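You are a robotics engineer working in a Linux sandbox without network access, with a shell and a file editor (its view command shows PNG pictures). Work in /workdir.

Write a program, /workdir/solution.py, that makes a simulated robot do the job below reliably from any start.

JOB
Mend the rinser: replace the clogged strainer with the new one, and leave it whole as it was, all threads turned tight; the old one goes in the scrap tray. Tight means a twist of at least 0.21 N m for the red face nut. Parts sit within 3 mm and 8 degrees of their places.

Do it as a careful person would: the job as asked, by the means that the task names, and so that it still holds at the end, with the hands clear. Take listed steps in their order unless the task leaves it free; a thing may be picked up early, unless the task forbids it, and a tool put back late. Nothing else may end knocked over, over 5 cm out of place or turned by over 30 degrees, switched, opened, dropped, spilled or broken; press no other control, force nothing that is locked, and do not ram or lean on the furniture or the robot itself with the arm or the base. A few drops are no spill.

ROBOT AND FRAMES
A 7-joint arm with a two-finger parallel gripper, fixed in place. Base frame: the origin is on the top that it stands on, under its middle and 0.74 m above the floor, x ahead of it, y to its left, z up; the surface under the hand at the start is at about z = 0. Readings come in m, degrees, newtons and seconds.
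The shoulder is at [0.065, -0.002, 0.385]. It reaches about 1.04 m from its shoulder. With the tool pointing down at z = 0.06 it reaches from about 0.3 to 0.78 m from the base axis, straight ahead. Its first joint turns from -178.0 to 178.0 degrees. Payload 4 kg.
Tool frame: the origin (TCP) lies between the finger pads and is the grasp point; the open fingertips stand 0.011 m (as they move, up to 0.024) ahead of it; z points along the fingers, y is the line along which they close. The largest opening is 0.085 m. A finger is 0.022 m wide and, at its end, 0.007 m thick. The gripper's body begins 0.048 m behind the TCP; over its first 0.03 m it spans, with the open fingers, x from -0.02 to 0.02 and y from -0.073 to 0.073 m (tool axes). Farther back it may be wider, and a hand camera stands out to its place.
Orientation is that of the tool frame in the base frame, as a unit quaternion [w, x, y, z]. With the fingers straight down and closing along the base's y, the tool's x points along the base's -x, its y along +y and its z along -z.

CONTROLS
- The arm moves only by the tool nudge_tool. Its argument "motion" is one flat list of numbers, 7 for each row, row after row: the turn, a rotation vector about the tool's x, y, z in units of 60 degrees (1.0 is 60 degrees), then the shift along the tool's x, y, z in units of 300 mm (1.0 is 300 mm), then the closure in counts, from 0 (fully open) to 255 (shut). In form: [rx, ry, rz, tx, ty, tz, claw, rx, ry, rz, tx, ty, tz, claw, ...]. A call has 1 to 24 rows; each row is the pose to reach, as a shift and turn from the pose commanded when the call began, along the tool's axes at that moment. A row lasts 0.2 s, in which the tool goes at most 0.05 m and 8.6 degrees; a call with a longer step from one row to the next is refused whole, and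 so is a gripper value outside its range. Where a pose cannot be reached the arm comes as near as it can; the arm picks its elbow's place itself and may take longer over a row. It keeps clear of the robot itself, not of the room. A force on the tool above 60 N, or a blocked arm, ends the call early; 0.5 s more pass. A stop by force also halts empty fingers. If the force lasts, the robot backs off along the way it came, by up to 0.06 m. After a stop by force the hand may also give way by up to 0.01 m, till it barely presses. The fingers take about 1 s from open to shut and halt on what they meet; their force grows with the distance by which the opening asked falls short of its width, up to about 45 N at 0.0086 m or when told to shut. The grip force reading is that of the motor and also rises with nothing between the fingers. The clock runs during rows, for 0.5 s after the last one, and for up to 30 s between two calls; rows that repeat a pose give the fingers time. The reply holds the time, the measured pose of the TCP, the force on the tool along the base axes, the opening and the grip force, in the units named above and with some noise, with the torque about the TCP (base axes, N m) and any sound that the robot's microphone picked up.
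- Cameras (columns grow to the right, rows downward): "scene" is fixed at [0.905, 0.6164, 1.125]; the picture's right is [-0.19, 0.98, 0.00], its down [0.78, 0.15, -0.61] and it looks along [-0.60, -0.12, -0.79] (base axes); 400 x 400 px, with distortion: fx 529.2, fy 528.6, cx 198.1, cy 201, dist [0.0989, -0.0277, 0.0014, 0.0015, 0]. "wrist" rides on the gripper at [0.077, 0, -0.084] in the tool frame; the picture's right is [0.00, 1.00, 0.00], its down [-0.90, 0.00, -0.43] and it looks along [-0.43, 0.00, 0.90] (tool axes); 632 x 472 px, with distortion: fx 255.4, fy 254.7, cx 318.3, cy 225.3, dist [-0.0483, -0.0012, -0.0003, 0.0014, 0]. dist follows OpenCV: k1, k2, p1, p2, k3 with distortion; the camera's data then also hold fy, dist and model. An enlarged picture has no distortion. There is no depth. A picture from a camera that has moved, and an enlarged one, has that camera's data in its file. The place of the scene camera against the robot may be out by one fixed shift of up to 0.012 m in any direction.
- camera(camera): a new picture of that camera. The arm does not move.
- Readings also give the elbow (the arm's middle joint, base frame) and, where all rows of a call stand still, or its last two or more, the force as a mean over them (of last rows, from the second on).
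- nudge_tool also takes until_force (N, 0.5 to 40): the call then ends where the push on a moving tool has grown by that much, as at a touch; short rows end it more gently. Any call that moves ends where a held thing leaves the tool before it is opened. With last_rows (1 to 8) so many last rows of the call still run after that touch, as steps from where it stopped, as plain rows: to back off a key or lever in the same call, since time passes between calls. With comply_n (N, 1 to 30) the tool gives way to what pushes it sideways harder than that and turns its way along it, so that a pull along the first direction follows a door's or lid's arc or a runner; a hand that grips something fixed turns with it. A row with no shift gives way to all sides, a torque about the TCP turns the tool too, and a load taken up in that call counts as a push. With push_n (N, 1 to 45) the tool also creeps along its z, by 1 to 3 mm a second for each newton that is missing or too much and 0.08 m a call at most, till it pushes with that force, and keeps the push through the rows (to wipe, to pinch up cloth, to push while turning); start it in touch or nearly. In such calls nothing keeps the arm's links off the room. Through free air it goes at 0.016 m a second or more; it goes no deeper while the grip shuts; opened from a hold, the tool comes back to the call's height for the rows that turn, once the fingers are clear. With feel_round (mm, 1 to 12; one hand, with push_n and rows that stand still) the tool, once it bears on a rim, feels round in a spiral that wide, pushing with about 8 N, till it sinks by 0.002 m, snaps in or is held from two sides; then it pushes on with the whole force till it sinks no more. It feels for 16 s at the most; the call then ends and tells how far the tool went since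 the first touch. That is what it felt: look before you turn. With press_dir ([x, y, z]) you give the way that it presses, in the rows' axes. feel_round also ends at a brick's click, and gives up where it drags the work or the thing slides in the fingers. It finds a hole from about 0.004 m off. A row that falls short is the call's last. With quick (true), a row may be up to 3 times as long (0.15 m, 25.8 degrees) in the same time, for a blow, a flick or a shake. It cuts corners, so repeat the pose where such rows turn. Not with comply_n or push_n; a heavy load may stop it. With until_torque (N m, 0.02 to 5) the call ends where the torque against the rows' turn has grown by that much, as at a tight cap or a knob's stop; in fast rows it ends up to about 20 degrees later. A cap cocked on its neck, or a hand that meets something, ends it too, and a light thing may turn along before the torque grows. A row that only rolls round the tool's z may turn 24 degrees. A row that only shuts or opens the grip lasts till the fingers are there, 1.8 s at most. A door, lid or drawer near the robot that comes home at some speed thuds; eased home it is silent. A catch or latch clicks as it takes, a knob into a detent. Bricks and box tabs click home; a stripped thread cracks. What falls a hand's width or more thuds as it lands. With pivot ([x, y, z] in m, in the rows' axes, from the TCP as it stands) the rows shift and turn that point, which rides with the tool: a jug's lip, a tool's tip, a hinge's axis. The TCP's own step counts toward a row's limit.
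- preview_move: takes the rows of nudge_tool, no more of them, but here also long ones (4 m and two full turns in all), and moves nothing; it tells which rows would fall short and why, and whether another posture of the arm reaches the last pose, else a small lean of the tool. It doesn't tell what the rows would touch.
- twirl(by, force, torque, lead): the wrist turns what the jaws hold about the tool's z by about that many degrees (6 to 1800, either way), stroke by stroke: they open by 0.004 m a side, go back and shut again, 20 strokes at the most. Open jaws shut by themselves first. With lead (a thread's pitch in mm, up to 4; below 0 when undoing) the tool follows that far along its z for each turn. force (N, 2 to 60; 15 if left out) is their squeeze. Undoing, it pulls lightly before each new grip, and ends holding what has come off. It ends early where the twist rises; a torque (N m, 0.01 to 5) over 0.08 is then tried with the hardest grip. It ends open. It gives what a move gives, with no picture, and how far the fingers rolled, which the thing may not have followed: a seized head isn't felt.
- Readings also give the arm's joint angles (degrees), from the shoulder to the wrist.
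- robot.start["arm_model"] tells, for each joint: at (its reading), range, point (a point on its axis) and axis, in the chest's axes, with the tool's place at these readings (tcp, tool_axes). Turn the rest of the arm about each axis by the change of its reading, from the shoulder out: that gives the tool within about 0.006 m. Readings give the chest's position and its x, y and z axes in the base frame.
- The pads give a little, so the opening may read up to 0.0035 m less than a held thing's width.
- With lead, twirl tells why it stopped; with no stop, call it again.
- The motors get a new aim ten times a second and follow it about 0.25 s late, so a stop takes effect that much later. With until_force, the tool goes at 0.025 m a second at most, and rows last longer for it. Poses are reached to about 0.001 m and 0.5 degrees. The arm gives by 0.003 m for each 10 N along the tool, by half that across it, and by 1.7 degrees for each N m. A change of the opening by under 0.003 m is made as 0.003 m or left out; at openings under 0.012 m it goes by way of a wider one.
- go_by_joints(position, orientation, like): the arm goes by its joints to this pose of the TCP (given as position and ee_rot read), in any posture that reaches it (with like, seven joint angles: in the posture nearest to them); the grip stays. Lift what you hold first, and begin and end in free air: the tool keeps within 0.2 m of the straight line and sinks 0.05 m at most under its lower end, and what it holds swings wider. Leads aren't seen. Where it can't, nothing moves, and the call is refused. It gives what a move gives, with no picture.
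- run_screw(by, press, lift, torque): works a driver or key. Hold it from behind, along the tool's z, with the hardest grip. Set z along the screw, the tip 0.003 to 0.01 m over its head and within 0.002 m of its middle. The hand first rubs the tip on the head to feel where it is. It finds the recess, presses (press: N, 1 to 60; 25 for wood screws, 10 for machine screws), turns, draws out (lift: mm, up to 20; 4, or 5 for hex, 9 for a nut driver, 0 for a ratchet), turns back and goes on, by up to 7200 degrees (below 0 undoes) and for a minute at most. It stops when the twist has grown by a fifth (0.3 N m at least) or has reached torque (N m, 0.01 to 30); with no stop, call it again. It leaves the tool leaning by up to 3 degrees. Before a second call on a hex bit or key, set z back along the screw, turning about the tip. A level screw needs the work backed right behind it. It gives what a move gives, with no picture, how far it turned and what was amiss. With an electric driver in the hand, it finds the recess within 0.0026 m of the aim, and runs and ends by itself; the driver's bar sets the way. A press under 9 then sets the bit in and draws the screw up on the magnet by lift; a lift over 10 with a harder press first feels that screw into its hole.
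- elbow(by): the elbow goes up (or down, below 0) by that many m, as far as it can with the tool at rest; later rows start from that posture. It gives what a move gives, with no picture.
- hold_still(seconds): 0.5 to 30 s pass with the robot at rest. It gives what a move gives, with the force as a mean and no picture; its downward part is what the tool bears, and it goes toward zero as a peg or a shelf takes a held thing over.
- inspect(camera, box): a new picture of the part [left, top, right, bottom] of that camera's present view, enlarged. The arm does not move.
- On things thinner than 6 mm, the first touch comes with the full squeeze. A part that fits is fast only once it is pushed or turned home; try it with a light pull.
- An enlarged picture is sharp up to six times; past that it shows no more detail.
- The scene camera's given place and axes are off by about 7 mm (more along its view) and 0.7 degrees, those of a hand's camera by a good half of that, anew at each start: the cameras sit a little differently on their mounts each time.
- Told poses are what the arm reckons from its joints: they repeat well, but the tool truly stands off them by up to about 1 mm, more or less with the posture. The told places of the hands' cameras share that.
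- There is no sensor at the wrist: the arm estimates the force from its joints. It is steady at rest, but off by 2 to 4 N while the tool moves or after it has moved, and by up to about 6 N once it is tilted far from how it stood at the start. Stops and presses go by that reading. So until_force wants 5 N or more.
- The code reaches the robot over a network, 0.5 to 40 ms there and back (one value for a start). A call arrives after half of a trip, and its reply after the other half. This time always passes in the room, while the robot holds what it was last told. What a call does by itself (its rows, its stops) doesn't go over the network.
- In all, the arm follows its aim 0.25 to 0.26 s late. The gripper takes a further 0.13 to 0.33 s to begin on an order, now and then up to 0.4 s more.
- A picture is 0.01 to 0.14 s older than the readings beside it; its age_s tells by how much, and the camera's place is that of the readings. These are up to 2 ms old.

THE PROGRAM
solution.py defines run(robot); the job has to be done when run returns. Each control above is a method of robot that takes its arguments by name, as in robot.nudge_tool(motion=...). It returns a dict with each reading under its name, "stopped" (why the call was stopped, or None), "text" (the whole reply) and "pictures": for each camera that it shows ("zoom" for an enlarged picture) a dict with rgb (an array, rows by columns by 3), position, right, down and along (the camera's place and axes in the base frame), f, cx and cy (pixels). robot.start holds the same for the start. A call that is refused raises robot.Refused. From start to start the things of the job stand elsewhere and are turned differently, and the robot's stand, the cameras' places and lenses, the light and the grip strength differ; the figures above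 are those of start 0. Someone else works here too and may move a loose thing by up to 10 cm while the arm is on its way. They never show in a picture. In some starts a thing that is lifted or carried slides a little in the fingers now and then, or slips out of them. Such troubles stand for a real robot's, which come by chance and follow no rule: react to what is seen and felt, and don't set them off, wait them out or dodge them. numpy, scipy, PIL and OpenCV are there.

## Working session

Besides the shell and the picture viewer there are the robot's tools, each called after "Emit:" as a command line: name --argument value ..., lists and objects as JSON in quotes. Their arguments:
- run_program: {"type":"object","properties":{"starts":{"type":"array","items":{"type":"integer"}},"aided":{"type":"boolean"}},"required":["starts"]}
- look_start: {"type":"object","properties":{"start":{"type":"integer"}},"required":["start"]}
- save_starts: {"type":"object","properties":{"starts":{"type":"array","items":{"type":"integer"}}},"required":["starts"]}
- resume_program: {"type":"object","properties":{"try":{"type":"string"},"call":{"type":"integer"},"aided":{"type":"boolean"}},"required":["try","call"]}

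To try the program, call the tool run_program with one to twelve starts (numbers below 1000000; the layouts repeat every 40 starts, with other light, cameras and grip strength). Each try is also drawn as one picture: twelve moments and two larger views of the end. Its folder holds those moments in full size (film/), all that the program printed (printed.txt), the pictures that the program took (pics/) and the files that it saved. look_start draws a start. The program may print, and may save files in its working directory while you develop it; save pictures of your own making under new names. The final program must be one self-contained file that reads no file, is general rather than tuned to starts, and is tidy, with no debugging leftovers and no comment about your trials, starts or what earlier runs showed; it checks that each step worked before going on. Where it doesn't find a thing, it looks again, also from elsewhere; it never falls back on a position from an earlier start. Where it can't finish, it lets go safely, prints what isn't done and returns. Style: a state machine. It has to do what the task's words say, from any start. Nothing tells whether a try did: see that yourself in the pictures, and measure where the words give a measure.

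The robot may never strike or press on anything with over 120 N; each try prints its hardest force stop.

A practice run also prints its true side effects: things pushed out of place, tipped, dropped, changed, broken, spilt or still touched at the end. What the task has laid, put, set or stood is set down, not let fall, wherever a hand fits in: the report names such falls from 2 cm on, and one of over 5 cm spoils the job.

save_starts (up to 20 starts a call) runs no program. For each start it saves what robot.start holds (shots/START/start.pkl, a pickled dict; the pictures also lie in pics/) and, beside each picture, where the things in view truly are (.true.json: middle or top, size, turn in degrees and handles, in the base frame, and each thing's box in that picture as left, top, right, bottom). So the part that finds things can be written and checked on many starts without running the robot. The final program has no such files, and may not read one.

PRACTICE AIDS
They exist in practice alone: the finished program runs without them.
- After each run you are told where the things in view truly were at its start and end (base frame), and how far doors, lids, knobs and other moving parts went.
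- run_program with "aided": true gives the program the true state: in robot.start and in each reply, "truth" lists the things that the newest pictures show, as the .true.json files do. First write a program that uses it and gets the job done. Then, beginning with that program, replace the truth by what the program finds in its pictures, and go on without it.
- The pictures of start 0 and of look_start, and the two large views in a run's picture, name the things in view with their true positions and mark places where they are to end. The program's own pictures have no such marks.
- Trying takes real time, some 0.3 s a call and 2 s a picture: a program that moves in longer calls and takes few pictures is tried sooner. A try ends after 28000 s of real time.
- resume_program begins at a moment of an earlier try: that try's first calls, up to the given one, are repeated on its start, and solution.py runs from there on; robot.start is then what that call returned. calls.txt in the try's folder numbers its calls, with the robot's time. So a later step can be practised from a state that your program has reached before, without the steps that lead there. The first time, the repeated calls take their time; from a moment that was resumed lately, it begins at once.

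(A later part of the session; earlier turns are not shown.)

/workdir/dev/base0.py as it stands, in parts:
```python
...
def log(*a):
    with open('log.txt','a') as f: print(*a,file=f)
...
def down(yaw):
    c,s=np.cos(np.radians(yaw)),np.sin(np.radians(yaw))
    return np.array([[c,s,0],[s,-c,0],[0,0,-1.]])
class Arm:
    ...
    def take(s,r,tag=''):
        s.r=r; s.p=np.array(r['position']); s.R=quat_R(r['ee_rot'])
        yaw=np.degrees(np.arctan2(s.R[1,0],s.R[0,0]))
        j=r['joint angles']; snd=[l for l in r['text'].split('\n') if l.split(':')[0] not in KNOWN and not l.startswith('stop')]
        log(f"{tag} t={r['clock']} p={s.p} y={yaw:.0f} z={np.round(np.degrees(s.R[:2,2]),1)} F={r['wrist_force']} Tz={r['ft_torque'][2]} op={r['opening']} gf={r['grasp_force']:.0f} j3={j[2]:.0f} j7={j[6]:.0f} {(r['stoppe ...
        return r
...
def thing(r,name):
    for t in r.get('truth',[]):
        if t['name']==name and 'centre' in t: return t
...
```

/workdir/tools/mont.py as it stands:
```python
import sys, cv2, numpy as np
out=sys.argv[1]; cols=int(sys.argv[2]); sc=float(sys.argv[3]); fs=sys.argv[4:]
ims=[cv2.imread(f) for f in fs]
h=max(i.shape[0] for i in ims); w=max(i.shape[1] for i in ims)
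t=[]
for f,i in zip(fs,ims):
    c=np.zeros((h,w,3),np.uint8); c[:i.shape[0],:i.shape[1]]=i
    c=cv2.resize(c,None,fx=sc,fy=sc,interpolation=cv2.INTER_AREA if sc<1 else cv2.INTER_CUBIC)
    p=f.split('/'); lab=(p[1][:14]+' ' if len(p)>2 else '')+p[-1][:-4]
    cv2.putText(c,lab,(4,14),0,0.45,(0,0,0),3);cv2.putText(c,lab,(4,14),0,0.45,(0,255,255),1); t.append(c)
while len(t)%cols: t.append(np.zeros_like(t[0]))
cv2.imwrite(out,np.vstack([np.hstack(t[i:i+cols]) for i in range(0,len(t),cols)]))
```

```bash
cd /workdir; d=$(ls -d runs/* | tail -1); echo $d; ls $d; cat $d/log.txt
```

```text
runs/007_start1
calls.txt
film
film.png
log.txt
pics
printed.txt
solution.py
start t=0.0 p=[-0.0248  0.4247  0.4264] y=180 z=[0. 0.] F=[0.0, 0.0, 0.0] Tz=0.0 op=0.0851 gf=0 j3=-6 j7=77  
mv t=1.2 p=[-0.0219  0.427   0.4241] y=-180 z=[0. 0.] F=[0.6, -0.9, -0.1] Tz=0.0 op=0.0851 gf=0 j3=-6 j7=78  ["out of reach, approached as far as the arm can: row 1 (row 1: the arm would meet the robot's body; short by 0.032 m and 3.0 degrees)"]
mv t=2.5 p=[-0.022   0.4281  0.4241] y=-180 z=[0. 0.] F=[1.0, -0.5, 0.0] Tz=0.01 op=0.042 gf=0 j3=-6 j7=78  ["out of reach, approached as far as the arm can: row 1 (row 1: the arm would meet the robot's body; short by 0.037 m and 3.0 degrees)"]
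mv t=3.2 p=[-0.0221  0.428   0.4241] y=-180 z=[0. 0.] F=[1.0, -0.5, 0.0] Tz=0.01 op=0.042 gf=0 j3=-6 j7=78  ["out of reach, approached as far as the arm can: row 1 (row 1: the arm would meet the robot's body; short by 0.037 m and 3.0 degrees)"]
grip255 t=4.7 p=[-0.0221  0.428   0.424 ] y=-180 z=[0. 0.] F=[1.0, -0.6, 0.1] Tz=0.03 op=0.0 gf=31 j3=-6 j7=78  ['mean force: [1.04, -0.54, 0.02]']
roll t=5.7 p=[-0.0216  0.4269  0.4237] y=-167 z=[0. 0.] F=[0.2, 1.6, 1.1] Tz=0.01 op=0.0 gf=31 j3=-7 j7=90  ["out of reach, approached as far as the arm can: row 1 (row 1: the arm would meet the robot's body; short by 0.0 m and 10.0 degrees)"]
grip141.0 t=7.2 p=[-0.0218  0.4276  0.4243] y=-167 z=[0. 0.] F=[0.0, 1.0, 0.8] Tz=0.07 op=0.038 gf=0 j3=-7 j7=90  ['mean force: [0.0, 1.09, 0.89]']
roll t=8.1 p=[-0.0216  0.4277  0.4242] y=-176 z=[0. 0.] F=[1.6, 1.1, -0.6] Tz=0.05 op=0.038 gf=0 j3=-5 j7=82  ["out of reach, approached as far as the arm can: row 1 (row 1: the arm would meet the robot's body; short by 0.0 m and 14.0 degrees)"]
mv t=8.8 p=[-0.0203  0.4294  0.4216] y=-176 z=[0. 0.] F=[1.0, 1.3, 0.2] Tz=0.0 op=0.038 gf=0 j3=-5 j7=82  ["out of reach, approached as far as the arm can: row 1 (row 1: the arm would meet the robot's body; short by 0.034 m and 3.0 degrees)"]
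grip255 t=10.3 p=[-0.0203  0.4294  0.4216] y=-176 z=[0. 0.] F=[1.0, 1.2, 0.2] Tz=0.0 op=0.0 gf=30 j3=-5 j7=82  ['mean force: [0.99, 1.24, 0.21]']
roll t=11.0 p=[-0.0203  0.4294  0.4216] y=-174 z=[0. 0.] F=[0.7, 0.3, 0.5] Tz=0.13 op=0.0 gf=30 j3=-6 j7=84  ["out of reach, approached as far as the arm can: row 1 (row 1: the arm would meet the robot's body; short by 0.0 m and 21.0 degrees)"]
grip141.0 t=12.5 p=[-0.0203  0.4293  0.422 ] y=-174 z=[0. 0.] F=[1.1, 0.6, 0.7] Tz=0.06 op=0.038 gf=0 j3=-6 j7=84  ['mean force: [1.01, 0.48, 0.59]']
roll t=13.4 p=[-0.0202  0.4293  0.4218] y=-178 z=[ 0.  -0.1] F=[1.0, 0.3, -1.0] Tz=-0.01 op=0.038 gf=0 j3=-5 j7=80  ["out of reach, approached as far as the arm can: row 1 (row 1: the arm would meet the robot's body; short by 0.0 m and 19.0 degrees)"]
mv t=14.1 p=[-0.0195  0.4304  0.4205] y=-178 z=[ 0.  -0.1] F=[0.2, 0.5, -0.6] Tz=-0.01 op=0.038 gf=0 j3=-5 j7=80  ["out of reach, approached as far as the arm can: row 1 (row 1: the arm would meet the robot's body; short by 0.035 m and 3.0 degrees)"]
grip255 t=15.6 p=[-0.0196  0.4304  0.4205] y=-178 z=[ 0.  -0.1] F=[0.2, 0.5, -0.6] Tz=-0.01 op=0.0 gf=31 j3=-5 j7=80  ['mean force: [0.21, 0.57, -0.61]']
roll t=16.3 p=[-0.0196  0.4303  0.421 ] y=-177 z=[ 0.  -0.1] F=[0.8, -0.1, -0.4] Tz=-0.11 op=0.0 gf=30 j3=-5 j7=81  ["out of reach, approached as far as the arm can: row 1 (row 1: the arm would meet the robot's body; short by 0.0 m and 22.0 degrees)"]
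grip141.0 t=17.8 p=[-0.0196  0.4303  0.4209] y=-177 z=[ 0.  -0.1] F=[0.8, -0.2, -0.4] Tz=-0.11 op=0.038 gf=0 j3=-5 j7=81  ['mean force: [0.75, -0.17, -0.38]']
roll t=18.6 p=[-0.0197  0.4303  0.4209] y=-179 z=[ 0.  -0.1] F=[0.2, -0.3, 0.3] Tz=-0.07 op=0.038 gf=0 j3=-5 j7=79  ["out of reach, approached as far as the arm can: row 1 (row 1: the arm would meet the robot's body; short by 0.0 m and 21.0 degrees)"]
mv t=19.3 p=[-0.0196  0.4303  0.4209] y=-179 z=[ 0.  -0.1] F=[0.2, -0.3, 0.4] Tz=-0.04 op=0.038 gf=0 j3=-5 j7=79  ["out of reach, approached as far as the arm can: row 1 (row 1: the arm would meet the robot's body; short by 0.037 m and 3.0 degrees)"]
grip255 t=20.8 p=[-0.0196  0.4303  0.4209] y=-179 z=[ 0.  -0.1] F=[0.2, -0.4, 0.3] Tz=-0.06 op=0.0 gf=30 j3=-5 j7=79  ['mean force: [0.21, -0.33, 0.32]']
roll t=21.5 p=[-0.0196  0.4303  0.4209] y=-177 z=[ 0.  -0.1] F=[0.8, 0.0, 1.1] Tz=-0.02 op=0.0 gf=30 j3=-6 j7=81  ["out of reach, approached as far as the arm can: row 1 (row 1: the arm would meet the robot's body; short by 0.0 m and 21.0 degrees)"]
grip141.0 t=22.8 p=[-0.0196  0.4303  0.4208] y=-177 z=[ 0.  -0.1] F=[0.9, 0.0, 1.1] Tz=0.01 op=0.038 gf=0 j3=-6 j7=81  ['mean force: [0.84, 0.03, 1.11]']
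roll t=23.5 p=[-0.0196  0.4303  0.4207] y=-180 z=[ 0.  -0.1] F=[1.0, 0.2, 0.9] Tz=-0.06 op=0.038 gf=0 j3=-5 j7=79  ["out of reach, approached as far as the arm can: row 1 (row 1: the arm would meet the robot's body; short by 0.0 m and 21.0 degrees)"]
mv t=24.2 p=[-0.0196  0.4303  0.4207] y=-179 z=[ 0.  -0.1] F=[1.0, 0.1, 0.9] Tz=-0.07 op=0.038 gf=0 j3=-5 j7=79  ["out of reach, approached as far as the arm can: row 1 (row 1: the arm would meet the robot's body; short by 0.036 m and 3.0 degrees)"]
grip255 t=25.7 p=[-0.0196  0.4302  0.4207] y=-179 z=[ 0.  -0.1] F=[0.9, 0.1, 0.9] Tz=-0.09 op=0.0 gf=30 j3=-5 j7=79  ['mean force: [0.92, 0.12, 0.89]']
roll t=26.4 p=[-0.0195  0.4302  0.4207] y=-177 z=[ 0.  -0.1] F=[0.7, 0.1, -0.6] Tz=-0.11 op=0.0 gf=30 j3=-6 j7=81  ["out of reach, approached as far as the arm can: row 1 (row 1: the arm would meet the robot's body; short by 0.0 m and 21.0 degrees)"]
grip141.0 t=27.7 p=[-0.0195  0.4302  0.4206] y=-177 z=[ 0.  -0.1] F=[0.7, 0.0, -0.6] Tz=-0.13 op=0.038 gf=0 j3=-6 j7=81  ['mean force: [0.74, 0.07, -0.61]']
roll t=28.4 p=[-0.0195  0.4302  0.4205] y=-179 z=[ 0.  -0.1] F=[1.3, 0.0, -0.1] Tz=-0.11 op=0.038 gf=0 j3=-5 j7=79  ["out of reach, approached as far as the arm can: row 1 (row 1: the arm would meet the robot's body; short by 0.0 m and 21.0 degrees)"]
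mv t=29.1 p=[-0.0195  0.4302  0.4206] y=-179 z=[ 0.  -0.1] F=[1.3, 0.0, -0.1] Tz=-0.11 op=0.038 gf=0 j3=-5 j7=79  ["out of reach, approached as far as the arm can: row 1 (row 1: the arm would meet the robot's body; short by 0.036 m and 3.0 degrees)"]
grip255 t=30.6 p=[-0.0195  0.4302  0.4205] y=-179 z=[ 0.  -0.1] F=[1.1, 0.2, 0.1] Tz=-0.08 op=0.0 gf=30 j3=-5 j7=79  ['mean force: [1.04, 0.19, 0.08]']
roll t=31.4 p=[-0.0196  0.4301  0.421 ] y=-177 z=[ 0.  -0.1] F=[1.3, 0.6, -1.2] Tz=-0.05 op=0.0 gf=30 j3=-6 j7=81  ["out of reach, approached as far as the arm can: row 1 (row 1: the arm would meet the robot's body; short by 0.0 m and 21.0 degrees)"]
pull t=32.6 p=[-0.0197  0.4301  0.421 ] y=-177 z=[ 0.  -0.1] F=[1.2, 0.6, -1.2] Tz=-0.05 op=0.0 gf=31 j3=-6 j7=81  ["out of reach, approached as far as the arm can: row 4 (row 4: the arm would meet the robot's body; short by 0.004 m and 0.0 degrees)"]
pull t=33.8 p=[-0.0197  0.4301  0.421 ] y=-177 z=[ 0.  -0.1] F=[1.2, 0.6, -1.3] Tz=-0.03 op=0.0 gf=31 j3=-6 j7=81  ["out of reach, approached as far as the arm can: row 3 (row 3: the arm would meet the robot's body; short by 0.003 m and 0.0 degrees)"]
pull t=34.9 p=[-0.0196  0.4301  0.421 ] y=-177 z=[ 0.  -0.1] F=[1.3, 0.6, -1.3] Tz=-0.06 op=0.0 gf=31 j3=-6 j7=81  ["out of reach, approached as far as the arm can: row 3 (row 3: the arm would meet the robot's body; short by 0.003 m and 0.0 degrees)"]
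pull t=36.0 p=[-0.0197  0.4301  0.421 ] y=-177 z=[ 0.  -0.1] F=[1.2, 0.6, -1.2] Tz=-0.06 op=0.0 gf=31 j3=-6 j7=81  ["out of reach, approached as far as the arm can: row 3 (row 3: the arm would meet the robot's body; short by 0.003 m and 0.0 degrees)"]
pull t=37.1 p=[-0.0197  0.4301  0.421 ] y=-177 z=[ 0.  -0.1] F=[1.2, 0.6, -1.2] Tz=-0.05 op=0.0 gf=30 j3=-6 j7=81  ["out of reach, approached as far as the arm can: row 3 (row 3: the arm would meet the robot's body; short by 0.003 m and 0.0 degrees)"]
pull t=38.2 p=[-0.0196  0.4301  0.421 ] y=-177 z=[ 0.  -0.1] F=[1.3, 0.6, -1.2] Tz=-0.06 op=0.0 gf=30 j3=-6 j7=81  ["out of reach, approached as far as the arm can: row 3 (row 3: the arm would meet the robot's body; short by 0.003 m and 0.0 degrees)"]
pull t=39.3 p=[-0.0197  0.4301  0.421 ] y=-177 z=[ 0.  -0.1] F=[1.2, 0.6, -1.2] Tz=-0.05 op=0.0 gf=30 j3=-6 j7=81  ["out of reach, approached as far as the arm can: row 3 (row 3: the arm would meet the robot's body; short by 0.003 m and 0.0 degrees)"]
pull t=40.4 p=[-0.0197  0.4301  0.421 ] y=-177 z=[ 0.  -0.1] F=[1.2, 0.6, -1.2] Tz=-0.04 op=0.0 gf=31 j3=-6 j7=81  ["out of reach, approached as far as the arm can: row 3 (row 3: the arm would meet the robot's body; short by 0.003 m and 0.0 degrees)"]
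pull t=41.5 p=[-0.0196  0.4301  0.421 ] y=-177 z=[ 0.  -0.1] F=[1.2, 0.7, -1.2] Tz=-0.04 op=0.0 gf=30 j3=-6 j7=81  ["out of reach, approached as far as the arm can: row 3 (row 3: the arm would meet the robot's body; short by 0.003 m and 0.0 degrees)"]
pull t=42.6 p=[-0.0197  0.4301  0.421 ] y=-177 z=[ 0.  -0.1] F=[1.2, 0.6, -1.2] Tz=-0.04 op=0.0 gf=31 j3=-6 j7=81  ["out of reach, approached as far as the arm can: row 3 (row 3: the arm would meet the robot's body; short by 0.003 m and 0.0 degrees)"]
pull t=43.7 p=[-0.0196  0.4301  0.421 ] y=-177 z=[ 0.  -0.1] F=[1.2, 0.7, -1.2] Tz=-0.05 op=0.0 gf=31 j3=-6 j7=81  ["out of reach, approached as far as the arm can: row 3 (row 3: the arm would meet the robot's body; short by 0.003 m and 0.0 degrees)"]
pull t=44.8 p=[-0.0196  0.4301  0.421 ] y=-177 z=[ 0.  -0.1] F=[1.2, 0.6, -1.2] Tz=-0.06 op=0.0 gf=30 j3=-6 j7=81  ["out of reach, approached as far as the arm can: row 3 (row 3: the arm would meet the robot's body; short by 0.003 m and 0.0 degrees)"]
pull t=45.9 p=[-0.0197  0.4301  0.421 ] y=-177 z=[ 0.  -0.1] F=[1.2, 0.6, -1.3] Tz=-0.07 op=0.0 gf=31 j3=-6 j7=81  ["out of reach, approached as far as the arm can: row 3 (row 3: the arm would meet the robot's body; short by 0.003 m and 0.0 degrees)"]
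pull t=47.0 p=[-0.0196  0.4301  0.421 ] y=-177 z=[ 0.  -0.1] F=[1.2, 0.6, -1.3] Tz=-0.06 op=0.0 gf=31 j3=-6 j7=81  ["out of reach, approached as far as the arm can: row 3 (row 3: the arm would meet the robot's body; short by 0.003 m and 0.0 degrees)"]
pull t=48.2 p=[-0.0196  0.4301  0.421 ] y=-177 z=[ 0.  -0.1] F=[1.2, 0.7, -1.3] Tz=-0.05 op=0.0 gf=30 j3=-6 j7=81  ["out of reach, approached as far as the arm can: row 3 (row 3: the arm would meet the robot's body; short by 0.003 m and 0.0 degrees)"]
pull t=49.3 p=[-0.0197  0.4301  0.421 ] y=-177 z=[ 0.  -0.1] F=[1.2, 0.7, -1.3] Tz=-0.04 op=0.0 gf=30 j3=-6 j7=81  ["out of reach, approached as far as the arm can: row 3 (row 3: the arm would meet the robot's body; short by 0.003 m and 0.0 degrees)"]
pull t=50.4 p=[-0.0196  0.4301  0.421 ] y=-177 z=[ 0.  -0.1] F=[1.2, 0.7, -1.2] Tz=-0.06 op=0.0 gf=31 j3=-6 j7=81  ["out of reach, approached as far as the arm can: row 3 (row 3: the arm would meet the robot's body; short by 0.003 m and 0.0 degrees)"]
pull t=51.5 p=[-0.0196  0.4301  0.421 ] y=-177 z=[ 0.  -0.1] F=[1.2, 0.6, -1.3] Tz=-0.06 op=0.0 gf=30 j3=-6 j7=81  ["out of reach, approached as far as the arm can: row 3 (row 3: the arm would meet the robot's body; short by 0.003 m and 0.0 degrees)"]
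pull t=52.6 p=[-0.0197  0.4301  0.421 ] y=-177 z=[ 0.  -0.1] F=[1.2, 0.6, -1.3] Tz=-0.04 op=0.0 gf=30 j3=-6 j7=81  ["out of reach, approached as far as the arm can: row 3 (row 3: the arm would meet the robot's body; short by 0.003 m and 0.0 degrees)"]
pull t=53.7 p=[-0.0197  0.4301  0.421 ] y=-177 z=[ 0.  -0.1] F=[1.2, 0.7, -1.3] Tz=-0.05 op=0.0 gf=30 j3=-6 j7=81  ["out of reach, approached as far as the arm can: row 3 (row 3: the arm would meet the robot's body; short by 0.003 m and 0.0 degrees)"]
pull t=54.8 p=[-0.0196  0.4301  0.421 ] y=-177 z=[ 0.  -0.1] F=[1.2, 0.7, -1.2] Tz=-0.04 op=0.0 gf=31 j3=-6 j7=81  ["out of reach, approached as far as the arm can: row 3 (row 3: the arm would meet the robot's body; short by 0.003 m and 0.0 degrees)"]
pull t=55.9 p=[-0.0197  0.4301  0.421 ] y=-177 z=[ 0.  -0.1] F=[1.2, 0.7, -1.3] Tz=-0.06 op=0.0 gf=30 j3=-6 j7=81  ["out of reach, approached as far as the arm can: row 3 (row 3: the arm would meet the robot's body; short by 0.003 m and 0.0 degrees)"]
pull t=57.0 p=[-0.0197  0.4301  0.421 ] y=-177 z=[ 0.  -0.1] F=[1.2, 0.6, -1.3] Tz=-0.05 op=0.0 gf=31 j3=-6 j7=81  ["out of reach, approached as far as the arm can: row 3 (row 3: the arm would meet the robot's body; short by 0.003 m and 0.0 degrees)"]
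pull t=58.1 p=[-0.0196  0.4301  0.421 ] y=-177 z=[ 0.  -0.1] F=[1.2, 0.7, -1.3] Tz=-0.04 op=0.0 gf=31 j3=-6 j7=81  ["out of reach, approached as far as the arm can: row 3 (row 3: the arm would meet the robot's body; short by 0.003 m and 0.0 degrees)"]
pull t=59.2 p=[-0.0197  0.4301  0.421 ] y=-177 z=[ 0.  -0.1] F=[1.2, 0.7, -1.3] Tz=-0.03 op=0.0 gf=30 j3=-6 j7=81  ["out of reach, approached as far as the arm can: row 3 (row 3: the arm would meet the robot's body; short by 0.003 m and 0.0 degrees)"]
pull t=60.3 p=[-0.0197  0.4301  0.421 ] y=-177 z=[ 0.  -0.1] F=[1.2, 0.6, -1.3] Tz=-0.03 op=0.0 gf=31 j3=-6 j7=81  ["out of reach, approached as far as the arm can: row 3 (row 3: the arm would meet the robot's body; short by 0.003 m and 0.0 degrees)"]
pull t=61.5 p=[-0.0196  0.4301  0.421 ] y=-177 z=[ 0.  -0.1] F=[1.3, 0.6, -1.3] Tz=-0.04 op=0.0 gf=31 j3=-6 j7=81  ["out of reach, approached as far as the arm can: row 3 (row 3: the arm would meet the robot's body; short by 0.003 m and 0.0 degrees)"]
pull t=62.6 p=[-0.0197  0.4301  0.421 ] y=-177 z=[ 0.  -0.1] F=[1.2, 0.6, -1.3] Tz=-0.04 op=0.0 gf=31 j3=-6 j7=81  ["out of reach, approached as far as the arm can: row 3 (row 3: the arm would meet the robot's body; short by 0.003 m and 0.0 degrees)"]
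pull t=63.7 p=[-0.0196  0.4301  0.421 ] y=-177 z=[ 0.  -0.1] F=[1.2, 0.6, -1.3] Tz=-0.03 op=0.0 gf=30 j3=-6 j7=81  ["out of reach, approached as far as the arm can: row 3 (row 3: the arm would meet the robot's body; short by 0.003 m and 0.0 degrees)"]
pull t=64.8 p=[-0.0196  0.4301  0.421 ] y=-177 z=[ 0.  -0.1] F=[1.2, 0.6, -1.3] Tz=-0.03 op=0.0 gf=30 j3=-6 j7=81  ["out of reach, approached as far as the arm can: row 3 (row 3: the arm would meet the robot's body; short by 0.003 m and 0.0 degrees)"]
pull t=65.9 p=[-0.0197  0.4301  0.421 ] y=-177 z=[ 0.  -0.1] F=[1.2, 0.7, -1.3] Tz=-0.04 op=0.0 gf=30 j3=-6 j7=81  ["out of reach, approached as far as the arm can: row 3 (row 3: the arm would meet the robot's body; short by 0.003 m and 0.0 degrees)"]
pull t=67.0 p=[-0.0196  0.4301  0.421 ] y=-177 z=[ 0.  -0.1] F=[1.3, 0.6, -1.3] Tz=-0.03 op=0.0 gf=31 j3=-6 j7=81  ["out of reach, approached as far as the arm can: row 3 (row 3: the arm would meet the robot's body; short by 0.003 m and 0.0 degrees)"]
pull t=68.1 p=[-0.0196  0.4301  0.421 ] y=-177 z=[ 0.  -0.1] F=[1.2, 0.6, -1.3] Tz=-0.04 op=0.0 gf=31 j3=-6 j7=81  ["out of reach, approached as far as the arm can: row 3 (row 3: the arm would meet the robot's body; short by 0.003 m and 0.0 degrees)"]
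pull t=69.2 p=[-0.0197  0.4301  0.421 ] y=-177 z=[ 0.  -0.1] F=[1.2, 0.6, -1.2] Tz=-0.02 op=0.0 gf=30 j3=-6 j7=81  ["out of reach, approached as far as the arm can: row 3 (row 3: the arm would meet the robot's body; short by 0.003 m and 0.0 degrees)"]
< truncated lines 75-967 >
... (row 3: the arm would meet the robot's body; short by 0.003 m and 0.0 degrees)"]
pull t=1059.3 p=[-0.0196  0.4301  0.421 ] y=-177 z=[ 0.  -0.1] F=[2.4, 0.8, -0.9] Tz=-0.07 op=0.0 gf=30 j3=-6 j7=81  ["out of reach, approached as far as the arm can: row 3 (row 3: the arm would meet the robot's body; short by 0.003 m and 0.0 degrees)"]
pull t=1060.4 p=[-0.0197  0.4301  0.421 ] y=-177 z=[ 0.  -0.1] F=[2.4, 0.8, -0.9] Tz=-0.06 op=0.0 gf=30 j3=-6 j7=81  ["out of reach, approached as far as the arm can: row 3 (row 3: the arm would meet the robot's body; short by 0.003 m and 0.0 degrees)"]
pull t=1061.5 p=[-0.0196  0.4301  0.421 ] y=-177 z=[ 0.  -0.1] F=[2.3, 0.7, -0.9] Tz=-0.06 op=0.0 gf=31 j3=-6 j7=81  ["out of reach, approached as far as the arm can: row 3 (row 3: the arm would meet the robot's body; short by 0.003 m and 0.0 degrees)"]
pull t=1062.7 p=[-0.0197  0.4301  0.421 ] y=-177 z=[ 0.  -0.1] F=[2.4, 0.8, -0.9] Tz=-0.05 op=0.0 gf=31 j3=-6 j7=81  ["out of reach, approached as far as the arm can: row 3 (row 3: the arm would meet the robot's body; short by 0.003 m and 0.0 degrees)"]
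pull t=1063.8 p=[-0.0197  0.4301  0.421 ] y=-177 z=[ 0.  -0.1] F=[2.4, 0.9, -0.8] Tz=-0.05 op=0.0 gf=30 j3=-6 j7=81  ["out of reach, approached as far as the arm can: row 3 (row 3: the arm would meet the robot's body; short by 0.003 m and 0.0 degrees)"]
pull t=1064.9 p=[-0.0196  0.4301  0.421 ] y=-177 z=[ 0.  -0.1] F=[2.4, 0.9, -0.8] Tz=-0.06 op=0.0 gf=31 j3=-6 j7=81  ["out of reach, approached as far as the arm can: row 3 (row 3: the arm would meet the robot's body; short by 0.003 m and 0.0 degrees)"]
pull t=1066.0 p=[-0.0197  0.4301  0.421 ] y=-177 z=[ 0.  -0.1] F=[2.4, 0.9, -0.9] Tz=-0.06 op=0.0 gf=30 j3=-6 j7=81  ["out of reach, approached as far as the arm can: row 3 (row 3: the arm would meet the robot's body; short by 0.003 m and 0.0 degrees)"]
pull t=1067.1 p=[-0.0196  0.4301  0.421 ] y=-177 z=[ 0.  -0.1] F=[2.4, 0.9, -0.9] Tz=-0.07 op=0.0 gf=31 j3=-6 j7=81  ["out of reach, approached as far as the arm can: row 3 (row 3: the arm would meet the robot's body; short by 0.003 m and 0.0 degrees)"]
pull t=1068.2 p=[-0.0196  0.4301  0.421 ] y=-177 z=[ 0.  -0.1] F=[2.4, 0.9, -0.9] Tz=-0.07 op=0.0 gf=31 j3=-6 j7=81  ["out of reach, approached as far as the arm can: row 3 (row 3: the arm would meet the robot's body; short by 0.003 m and 0.0 degrees)"]
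pull t=1069.3 p=[-0.0197  0.4301  0.421 ] y=-177 z=[ 0.  -0.1] F=[2.4, 0.9, -0.8] Tz=-0.07 op=0.0 gf=30 j3=-6 j7=81  ["out of reach, approached as far as the arm can: row 3 (row 3: the arm would meet the robot's body; short by 0.003 m and 0.0 degrees)"]
pull t=1070.4 p=[-0.0196  0.4301  0.421 ] y=-177 z=[ 0.  -0.1] F=[2.4, 0.9, -0.8] Tz=-0.06 op=0.0 gf=30 j3=-6 j7=81  ["out of reach, approached as far as the arm can: row 3 (row 3: the arm would meet the robot's body; short by 0.003 m and 0.0 degrees)"]
pull t=1071.5 p=[-0.0196  0.4301  0.421 ] y=-177 z=[ 0.  -0.1] F=[2.4, 0.8, -0.8] Tz=-0.05 op=0.0 gf=31 j3=-6 j7=81  ["out of reach, approached as far as the arm can: row 3 (row 3: the arm would meet the robot's body; short by 0.003 m and 0.0 degrees)"]
pull t=1072.6 p=[-0.0197  0.4301  0.421 ] y=-177 z=[ 0.  -0.1] F=[2.4, 0.8, -0.8] Tz=-0.06 op=0.0 gf=30 j3=-6 j7=81  ["out of reach, approached as far as the arm can: row 3 (row 3: the arm would meet the robot's body; short by 0.003 m and 0.0 degrees)"]
pull t=1073.7 p=[-0.0196  0.4301  0.421 ] y=-177 z=[ 0.  -0.1] F=[2.4, 0.8, -0.8] Tz=-0.07 op=0.0 gf=30 j3=-6 j7=81  ["out of reach, approached as far as the arm can: row 3 (row 3: the arm would meet the robot's body; short by 0.003 m and 0.0 degrees)"]
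pull t=1074.8 p=[-0.0196  0.4301  0.421 ] y=-177 z=[ 0.  -0.1] F=[2.4, 0.8, -0.9] Tz=-0.06 op=0.0 gf=30 j3=-6 j7=81  ["out of reach, approached as far as the arm can: row 3 (row 3: the arm would meet the robot's body; short by 0.003 m and 0.0 degrees)"]
pull t=1075.9 p=[-0.0197  0.4301  0.421 ] y=-177 z=[ 0.  -0.1] F=[2.4, 0.8, -0.9] Tz=-0.06 op=0.0 gf=31 j3=-6 j7=81  ["out of reach, approached as far as the arm can: row 3 (row 3: the arm would meet the robot's body; short by 0.003 m and 0.0 degrees)"]
pull t=1077.0 p=[-0.0196  0.4301  0.421 ] y=-177 z=[ 0.  -0.1] F=[2.4, 0.8, -0.9] Tz=-0.06 op=0.0 gf=30 j3=-6 j7=81  ["out of reach, approached as far as the arm can: row 3 (row 3: the arm would meet the robot's body; short by 0.003 m and 0.0 degrees)"]
pull t=1078.2 p=[-0.0196  0.4301  0.421 ] y=-177 z=[ 0.  -0.1] F=[2.5, 0.8, -0.8] Tz=-0.06 op=0.0 gf=29 j3=-6 j7=81  ["out of reach, approached as far as the arm can: row 3 (row 3: the arm would meet the robot's body; short by 0.003 m and 0.0 degrees)"]
pull t=1079.3 p=[-0.0197  0.4301  0.421 ] y=-177 z=[ 0.  -0.1] F=[2.4, 0.8, -0.9] Tz=-0.05 op=0.0 gf=30 j3=-6 j7=81  ["out of reach, approached as far as the arm can: row 3 (row 3: the arm would meet the robot's body; short by 0.003 m and 0.0 degrees)"]
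pull t=1080.4 p=[-0.0196  0.4301  0.421 ] y=-177 z=[ 0.  -0.1] F=[2.5, 0.8, -0.9] Tz=-0.06 op=0.0 gf=31 j3=-6 j7=81  ["out of reach, approached as far as the arm can: row 3 (row 3: the arm would meet the robot's body; short by 0.003 m and 0.0 degrees)"]
pull t=1081.5 p=[-0.0196  0.4301  0.421 ] y=-177 z=[ 0.  -0.1] F=[2.5, 0.9, -0.9] Tz=-0.07 op=0.0 gf=30 j3=-6 j7=81  ["out of reach, approached as far as the arm can: row 3 (row 3: the arm would meet the robot's body; short by 0.003 m and 0.0 degrees)"]
pull t=1082.6 p=[-0.0197  0.4301  0.421 ] y=-177 z=[ 0.  -0.1] F=[2.4, 0.9, -0.9] Tz=-0.04 op=0.0 gf=30 j3=-6 j7=81  ["out of reach, approached as far as the arm can: row 3 (row 3: the arm would meet the robot's body; short by 0.003 m and 0.0 degrees)"]
pull t=1083.7 p=[-0.0196  0.4301  0.421 ] y=-177 z=[ 0.  -0.1] F=[2.4, 0.9, -0.9] Tz=-0.05 op=0.0 gf=31 j3=-6 j7=81  ["out of reach, approached as far as the arm can: row 3 (row 3: the arm would meet the robot's body; short by 0.003 m and 0.0 degrees)"]
pull t=1084.8 p=[-0.0197  0.4301  0.421 ] y=-177 z=[ 0.  -0.1] F=[2.5, 0.9, -0.9] Tz=-0.06 op=0.0 gf=30 j3=-6 j7=81  ["out of reach, approached as far as the arm can: row 3 (row 3: the arm would meet the robot's body; short by 0.003 m and 0.0 degrees)"]
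pull t=1085.9 p=[-0.0197  0.4301  0.421 ] y=-177 z=[ 0.  -0.1] F=[2.4, 0.9, -0.9] Tz=-0.06 op=0.0 gf=30 j3=-6 j7=81  ["out of reach, approached as far as the arm can: row 3 (row 3: the arm would meet the robot's body; short by 0.003 m and 0.0 degrees)"]
pull t=1087.0 p=[-0.0196  0.4301  0.421 ] y=-177 z=[ 0.  -0.1] F=[2.4, 0.9, -0.9] Tz=-0.07 op=0.0 gf=31 j3=-6 j7=81  ["out of reach, approached as far as the arm can: row 3 (row 3: the arm would meet the robot's body; short by 0.003 m and 0.0 degrees)"]
pull t=1088.1 p=[-0.0197  0.4301  0.421 ] y=-177 z=[ 0.  -0.1] F=[2.5, 0.9, -0.9] Tz=-0.07 op=0.0 gf=31 j3=-6 j7=81  ["out of reach, approached as far as the arm can: row 3 (row 3: the arm would meet the robot's body; short by 0.003 m and 0.0 degrees)"]
pull t=1089.2 p=[-0.0196  0.4301  0.421 ] y=-177 z=[ 0.  -0.1] F=[2.5, 0.9, -0.9] Tz=-0.08 op=0.0 gf=31 j3=-6 j7=81  ["out of reach, approached as far as the arm can: row 3 (row 3: the arm would meet the robot's body; short by 0.003 m and 0.0 degrees)"]
pull t=1090.3 p=[-0.0196  0.4301  0.421 ] y=-177 z=[ 0.  -0.1] F=[2.5, 0.9, -0.9] Tz=-0.07 op=0.0 gf=30 j3=-6 j7=81  ["out of reach, approached as far as the arm can: row 3 (row 3: the arm would meet the robot's body; short by 0.003 m and 0.0 degrees)"]
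pull t=1091.4 p=[-0.0197  0.4301  0.421 ] y=-177 z=[ 0.  -0.1] F=[2.4, 0.8, -0.9] Tz=-0.06 op=0.0 gf=31 j3=-6 j7=81  ["out of reach, approached as far as the arm can: row 3 (row 3: the arm would meet the robot's body; short by 0.003 m and 0.0 degrees)"]
pull t=1092.5 p=[-0.0196  0.4301  0.421 ] y=-177 z=[ 0.  -0.1] F=[2.5, 0.9, -0.9] Tz=-0.07 op=0.0 gf=31 j3=-6 j7=81  ["out of reach, approached as far as the arm can: row 3 (row 3: the arm would meet the robot's body; short by 0.003 m and 0.0 degrees)"]
pull t=1093.7 p=[-0.0196  0.4301  0.421 ] y=-177 z=[ 0.  -0.1] F=[2.4, 0.8, -0.9] Tz=-0.07 op=0.0 gf=30 j3=-6 j7=81  ["out of reach, approached as far as the arm can: row 3 (row 3: the arm would meet the robot's body; short by 0.003 m and 0.0 degrees)"]
pull t=1094.8 p=[-0.0197  0.4301  0.421 ] y=-177 z=[ 0.  -0.1] F=[2.5, 0.8, -0.9] Tz=-0.07 op=0.0 gf=31 j3=-6 j7=81  ["out of reach, approached as far as the arm can: row 3 (row 3: the arm would meet the robot's body; short by 0.003 m and 0.0 degrees)"]
pull t=1095.9 p=[-0.0196  0.4301  0.421 ] y=-177 z=[ 0.  -0.1] F=[2.5, 0.9, -0.9] Tz=-0.07 op=0.0 gf=30 j3=-6 j7=81  ["out of reach, approached as far as the arm can: row 3 (row 3: the arm would meet the robot's body; short by 0.003 m and 0.0 degrees)"]
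pull t=1097.0 p=[-0.0196  0.4301  0.421 ] y=-177 z=[ 0.  -0.1] F=[2.5, 0.9, -0.9] Tz=-0.06 op=0.0 gf=31 j3=-6 j7=81  ["out of reach, approached as far as the arm can: row 3 (row 3: the arm would meet the robot's body; short by 0.003 m and 0.0 degrees)"]
pull t=1098.1 p=[-0.0197  0.4301  0.421 ] y=-177 z=[ 0.  -0.1] F=[2.5, 0.9, -0.9] Tz=-0.07 op=0.0 gf=30 j3=-6 j7=81  ["out of reach, approached as far as the arm can: row 3 (row 3: the arm would meet the robot's body; short by 0.003 m and 0.0 degrees)"]
pull t=1099.2 p=[-0.0196  0.4301  0.421 ] y=-177 z=[ 0.  -0.1] F=[2.5, 0.9, -1.0] Tz=-0.07 op=0.0 gf=30 j3=-6 j7=81  ["out of reach, approached as far as the arm can: row 3 (row 3: the arm would meet the robot's body; short by 0.003 m and 0.0 degrees)"]
pull t=1100.3 p=[-0.0196  0.4301  0.421 ] y=-177 z=[ 0.  -0.1] F=[2.5, 0.8, -0.9] Tz=-0.06 op=0.0 gf=30 j3=-6 j7=81  ["out of reach, approached as far as the arm can: row 3 (row 3: the arm would meet the robot's body; short by 0.003 m and 0.0 degrees)"]
pull t=1101.4 p=[-0.0197  0.4301  0.421 ] y=-177 z=[ 0.  -0.1] F=[2.5, 0.9, -0.9] Tz=-0.05 op=0.0 gf=30 j3=-6 j7=81  ["out of reach, approached as far as the arm can: row 3 (row 3: the arm would meet the robot's body; short by 0.003 m and 0.0 degrees)"]
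pull t=1102.5 p=[-0.0196  0.4301  0.421 ] y=-177 z=[ 0.  -0.1] F=[2.5, 0.9, -0.9] Tz=-0.07 op=0.0 gf=30 j3=-6 j7=81  ["out of reach, approached as far as the arm can: row 3 (row 3: the arm would meet the robot's body; short by 0.003 m and 0.0 degrees)"]
pull t=1103.6 p=[-0.0196  0.4301  0.421 ] y=-177 z=[ 0.  -0.1] F=[2.5, 0.8, -0.9] Tz=-0.05 op=0.0 gf=31 j3=-6 j7=81  ["out of reach, approached as far as the arm can: row 3 (row 3: the arm would meet the robot's body; short by 0.003 m and 0.0 degrees)"]
pull t=1104.7 p=[-0.0197  0.4301  0.421 ] y=-177 z=[ 0.  -0.1] F=[2.5, 0.9, -0.9] Tz=-0.06 op=0.0 gf=30 j3=-6 j7=81  ["out of reach, approached as far as the arm can: row 3 (row 3: the arm would meet the robot's body; short by 0.003 m and 0.0 degrees)"]
pull t=1105.8 p=[-0.0196  0.4301  0.421 ] y=-177 z=[ 0.  -0.1] F=[2.5, 0.9, -1.0] Tz=-0.07 op=0.0 gf=30 j3=-6 j7=81  ["out of reach, approached as far as the arm can: row 3 (row 3: the arm would meet the robot's body; short by 0.003 m and 0.0 degrees)"]
pull t=1107.0 p=[-0.0197  0.4301  0.421 ] y=-177 z=[ 0.  -0.1] F=[2.5, 0.8, -0.9] Tz=-0.07 op=0.0 gf=31 j3=-6 j7=81  ["out of reach, approached as far as the arm can: row 3 (row 3: the arm would meet the robot's body; short by 0.003 m and 0.0 degrees)"]
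pull t=1108.1 p=[-0.0197  0.4301  0.421 ] y=-177 z=[ 0.  -0.1] F=[2.5, 0.8, -1.0] Tz=-0.08 op=0.0 gf=31 j3=-6 j7=81  ["out of reach, approached as far as the arm can: row 3 (row 3: the arm would meet the robot's body; short by 0.003 m and 0.0 degrees)"]
pull t=1109.2 p=[-0.0196  0.4301  0.421 ] y=-177 z=[ 0.  -0.1] F=[2.4, 0.8, -0.9] Tz=-0.05 op=0.0 gf=31 j3=-6 j7=81  ["out of reach, approached as far as the arm can: row 3 (row 3: the arm would meet the robot's body; short by 0.003 m and 0.0 degrees)"]
pull t=1110.3 p=[-0.0197  0.4301  0.421 ] y=-177 z=[ 0.  -0.1] F=[2.6, 0.8, -0.9] Tz=-0.07 op=0.0 gf=31 j3=-6 j7=81  ["out of reach, approached as far as the arm can: row 3 (row 3: the arm would meet the robot's body; short by 0.003 m and 0.0 degrees)"]
pull t=1111.4 p=[-0.0197  0.4301  0.421 ] y=-177 z=[ 0.  -0.1] F=[2.6, 0.8, -0.9] Tz=-0.05 op=0.0 gf=31 j3=-6 j7=81  ["out of reach, approached as far as the arm can: row 3 (row 3: the arm would meet the robot's body; short by 0.003 m and 0.0 degrees)"]
pull t=1112.5 p=[-0.0196  0.4301  0.421 ] y=-177 z=[ 0.  -0.1] F=[2.5, 0.8, -0.9] Tz=-0.05 op=0.0 gf=30 j3=-6 j7=81  ["out of reach, approached as far as the arm can: row 3 (row 3: the arm would meet the robot's body; short by 0.003 m and 0.0 degrees)"]
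pull t=1113.6 p=[-0.0197  0.4301  0.421 ] y=-177 z=[ 0.  -0.1] F=[2.6, 0.8, -0.9] Tz=-0.07 op=0.0 gf=31 j3=-6 j7=81  ["out of reach, approached as far as the arm can: row 3 (row 3: the arm would meet the robot's body; short by 0.003 m and 0.0 degrees)"]
pull t=1114.7 p=[-0.0197  0.4301  0.421 ] y=-177 z=[ 0.  -0.1] F=[2.5, 0.8, -0.9] Tz=-0.06 op=0.0 gf=30 j3=-6 j7=81  ["out of reach, approached as far as the arm can: row 3 (row 3: the arm would meet the robot's body; short by 0.003 m and 0.0 degrees)"]
pull t=1115.8 p=[-0.0196  0.4301  0.421 ] y=-177 z=[ 0.  -0.1] F=[2.5, 0.8, -0.9] Tz=-0.04 op=0.0 gf=31 j3=-6 j7=81  ["out of reach, approached as far as the arm can: row 3 (row 3: the arm would meet the robot's body; short by 0.003 m and 0.0 degrees)"]
pull t=1116.9 p=[-0.0197  0.4301  0.421 ] y=-177 z=[ 0.  -0.1] F=[2.6, 0.8, -0.9] Tz=-0.06 op=0.0 gf=31 j3=-6 j7=81  ["out of reach, approached as far as the arm can: row 3 (row 3: the arm would meet the robot's body; short by 0.003 m and 0.0 degrees)"]
pull t=1118.0 p=[-0.0197  0.4301  0.421 ] y=-177 z=[ 0.  -0.1] F=[2.5, 0.8, -1.0] Tz=-0.06 op=0.0 gf=30 j3=-6 j7=81  ["out of reach, approached as far as the arm can: row 3 (row 3: the arm would meet the robot's body; short by 0.003 m and 0.0 degrees)"]
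pull t=1119.1 p=[-0.0196  0.4301  0.421 ] y=-177 z=[ 0.  -0.1] F=[2.6, 0.8, -1.0] Tz=-0.06 op=0.0 gf=30 j3=-6 j7=81  ["out of reach, approached as far as the arm can: row 3 (row 3: the arm would meet the robot's body; short by 0.003 m and 0.0 degrees)"]
pull t=1120.2 p=[-0.0197  0.4301  0.421 ] y=-177 z=[ 0.  -0.1] F=[2.6, 0.8, -1.0] Tz=-0.05 op=0.0 gf=31 j3=-6 j7=81  ["out of reach, approached as far as the arm can: row 3 (row 3: the arm would meet the robot's body; short by 0.003 m and 0.0 degrees)"]
pull t=1121.3 p=[-0.0197  0.4301  0.421 ] y=-177 z=[ 0.  -0.1] F=[2.5, 0.8, -1.0] Tz=-0.06 op=0.0 gf=31 j3=-6 j7=81  ["out of reach, approached as far as the arm can: row 3 (row 3: the arm would meet the robot's body; short by 0.003 m and 0.0 degrees)"]
pull t=1122.5 p=[-0.0196  0.4301  0.421 ] y=-177 z=[ 0.  -0.1] F=[2.6, 0.8, -1.0] Tz=-0.07 op=0.0 gf=30 j3=-6 j7=81  ["out of reach, approached as far as the arm can: row 3 (row 3: the arm would meet the robot's body; short by 0.003 m and 0.0 degrees)"]
```

```bash
cd /workdir
cat > tools/geo.py <<'E'
import numpy as np, cv2, pickle
def ray(p,uv):
    K=np.array([[p['f'],0,p['cx']],[0,p.get('fy',p['f']),p['cy']],[0,0,1]])
    x=cv2.undistortPoints(np.array(uv,float).reshape(-1,1,2),K,np.array(p.get('dist',np.zeros(5)),float)).reshape(-1,2)
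    return x[:,:1]*p['right']+x[:,1:]*p['down']+p['along']
def onz(p,uv,z):
    d=ray(p,uv); return p['position']+d*((z-p['position'][2])/d[:,2:])
def tri(ps,uvs):
    A=np.zeros((3,3));b=np.zeros(3)
    for p,uv in zip(ps,uvs):
        d=ray(p,uv)[0]; d/=np.linalg.norm(d); M=np.eye(3)-np.outer(d,d); A+=M; b+=M@p['position']
    return np.linalg.solve(A,b)
def shot(s): return pickle.load(open(f'/workdir/shots/{s}/start.pkl','rb'))
E
python3 -c "
import sys; sys.path.insert(0,'tools')
from geo import *
d=shot(1)['pictures']
print(tri([d['wrist'],d['scene']],[(155,140),(60,145)]))
print(onz(d['wrist'],[(155,140),(186,118),(204,237)],0.1))
d=shot(0)['pictures']
print(onz(d['scene'],[(109,128),(128,122),(108,180),(0,155),(45,107)],0.1))
"
sed -i 's/if m<n and not r\[.stopped.\]: return/if m<n and not r["stopped"] and "out of reach" not in r["text"]: return/' dev/base0.py
cat dev/base0.py > solution.py; cat >> solution.py <<'E'
def run(robot):
    a=Arm(robot)
    for d in ([.04,0,0],[-.04,0,0],[0,.04,0],[0,-.04,0],[0,0,.04],[0,0,-.04]):
        r=robot.preview_move(motion=[0,0,0,*(a.R.T@d/.3),0]); log(d,r['text'][:300].replace('\n',' | '))
    log({k:v for k,v in r.items() if k!='text'})
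    c=np.array(thing(robot.start,'red face nut')['centre'])[:2]
    az=np.degrees(np.arctan2(c[1],c[0]-.06))
    R=down(az+90); q=Rot.from_matrix(R).as_quat()[[3,0,1,2]]
    try:
        a.take(robot.go_by_joints(position=[*c,.26],orientation=list(q),like=[az,50,0,60,0,70,90]),'gbj'); log(a.r['joint angles'])
    except robot.Refused as e: log('refused',e)
E
```

```text
[-0.05653103  0.18369141  0.10689262]
[[-0.05500475  0.16723261  0.1       ]
 [-0.08613474  0.22420333  0.1       ]
 [ 0.117931    0.21394653  0.1       ]]
[[-0.06583525  0.18206062  0.1       ]
 [-0.09821971  0.22636839  0.1       ]
 [ 0.1115569   0.2326133   0.1       ]
 [ 0.08368746 -0.0632905   0.1       ]
 [-0.11037713 -0.01583595  0.1       ]]
```

Emit:
run_program --starts '[1,29,26]' --aided true

```text
start 1: the program ran to its end; ended at 4 s after 7 calls; force stops 0; side effects: none; picture: runs/008_start1/film.png
truly, at the start (base frame, m): new strainer middle [0.3, 0.753, 0.007], turned -69.0 degrees; blue bumper ring middle [0.184, 0.665, 0.116], turned 45.0 degrees; white spray face middle [0.184, 0.665, 0.129], turned 45.0 degrees; red face nut middle [0.184, 0.665, 0.144], turned 45.0 degrees; scrap tray top [-0.007, 0.46, 0.004], turned 45.0 degrees; scrap tray middle [-0.007, 0.46, 0.013], turned 45.0 degrees
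truly, at the end (base frame, m): new strainer middle [0.3, 0.753, 0.007], turned -69.0 degrees; blue bumper ring middle [0.184, 0.665, 0.116], turned 45.0 degrees; white spray face middle [0.184, 0.665, 0.129], turned 45.0 degrees; red face nut middle [0.184, 0.665, 0.144], turned 45.0 degrees; scrap tray top [-0.007, 0.46, 0.004], turned 45.0 degrees; leaflet middle [0.042, 0.838, 0.133], turned 48.0 degrees; scrap tray middle [-0.007, 0.46, 0.013], turned 45.0 degrees

start 29: the program ran to its end; ended at 3 s after 7 calls; force stops 0; side effects: none; picture: runs/008_start29/film.png
truly, at the start (base frame, m): new strainer middle [0.319, 0.522, 0.007], turned 163.0 degrees; blue bumper ring middle [0.254, 0.594, 0.116], turned 45.0 degrees; white spray face middle [0.254, 0.594, 0.129], turned 45.0 degrees; red face nut middle [0.254, 0.594, 0.144], turned 45.0 degrees; scrap tray top [0.064, 0.389, 0.004], turned 45.0 degrees; scrap tray middle [0.064, 0.389, 0.013], turned 45.0 degrees; brass thumb nut middle [-0.244, 0.209, 0.009], turned 45.0 degrees; brass thumb nut middle [-0.194, 0.167, 0.009], turned 45.0 degrees
truly, at the end (base frame, m): new strainer middle [0.319, 0.522, 0.007], turned 163.0 degrees; blue bumper ring middle [0.254, 0.594, 0.116], turned 45.0 degrees; white spray face middle [0.254, 0.594, 0.129], turned 45.0 degrees; red face nut middle [0.254, 0.594, 0.144], turned 45.0 degrees; scrap tray top [0.064, 0.389, 0.004], turned 45.0 degrees; leaflet middle [0.159, 0.815, 0.133], turned 40.0 degrees; scrap tray middle [0.064, 0.389, 0.013], turned 45.0 degrees

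start 26: the program ran to its end; ended at 5 s after 7 calls; force stops 0; side effects: none; picture: runs/008_start26/film.png
truly, at the start (base frame, m): new strainer middle [0.382, 0.635, 0.007], turned 113.0 degrees; blue bumper ring middle [0.254, 0.665, 0.116], turned 45.0 degrees; white spray face middle [0.254, 0.665, 0.129], turned 45.0 degrees; red face nut middle [0.254, 0.665, 0.144], turned 45.0 degrees; scrap tray top [0.064, 0.46, 0.004], turned 45.0 degrees; brass thumb nut middle [-0.194, 0.238, 0.009], turned 45.0 degrees; brass thumb nut middle [-0.244, 0.279, 0.009], turned 45.0 degrees; brass thumb nut middle [-0.144, 0.196, 0.009], turned 45.0 degrees; scrap tray middle [0.064, 0.46, 0.013], turned 45.0 degrees
truly, at the end (base frame, m): new strainer middle [0.382, 0.635, 0.007], turned 113.0 degrees; blue bumper ring middle [0.254, 0.665, 0.116], turned 45.0 degrees; white spray face middle [0.254, 0.665, 0.129], turned 45.0 degrees; red face nut middle [0.254, 0.665, 0.144], turned 45.0 degrees; scrap tray top [0.064, 0.46, 0.004], turned 45.0 degrees; leaflet middle [0.208, 0.877, 0.133], turned 35.0 degrees; scrap tray middle [0.064, 0.46, 0.013], turned 45.0 degrees
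```

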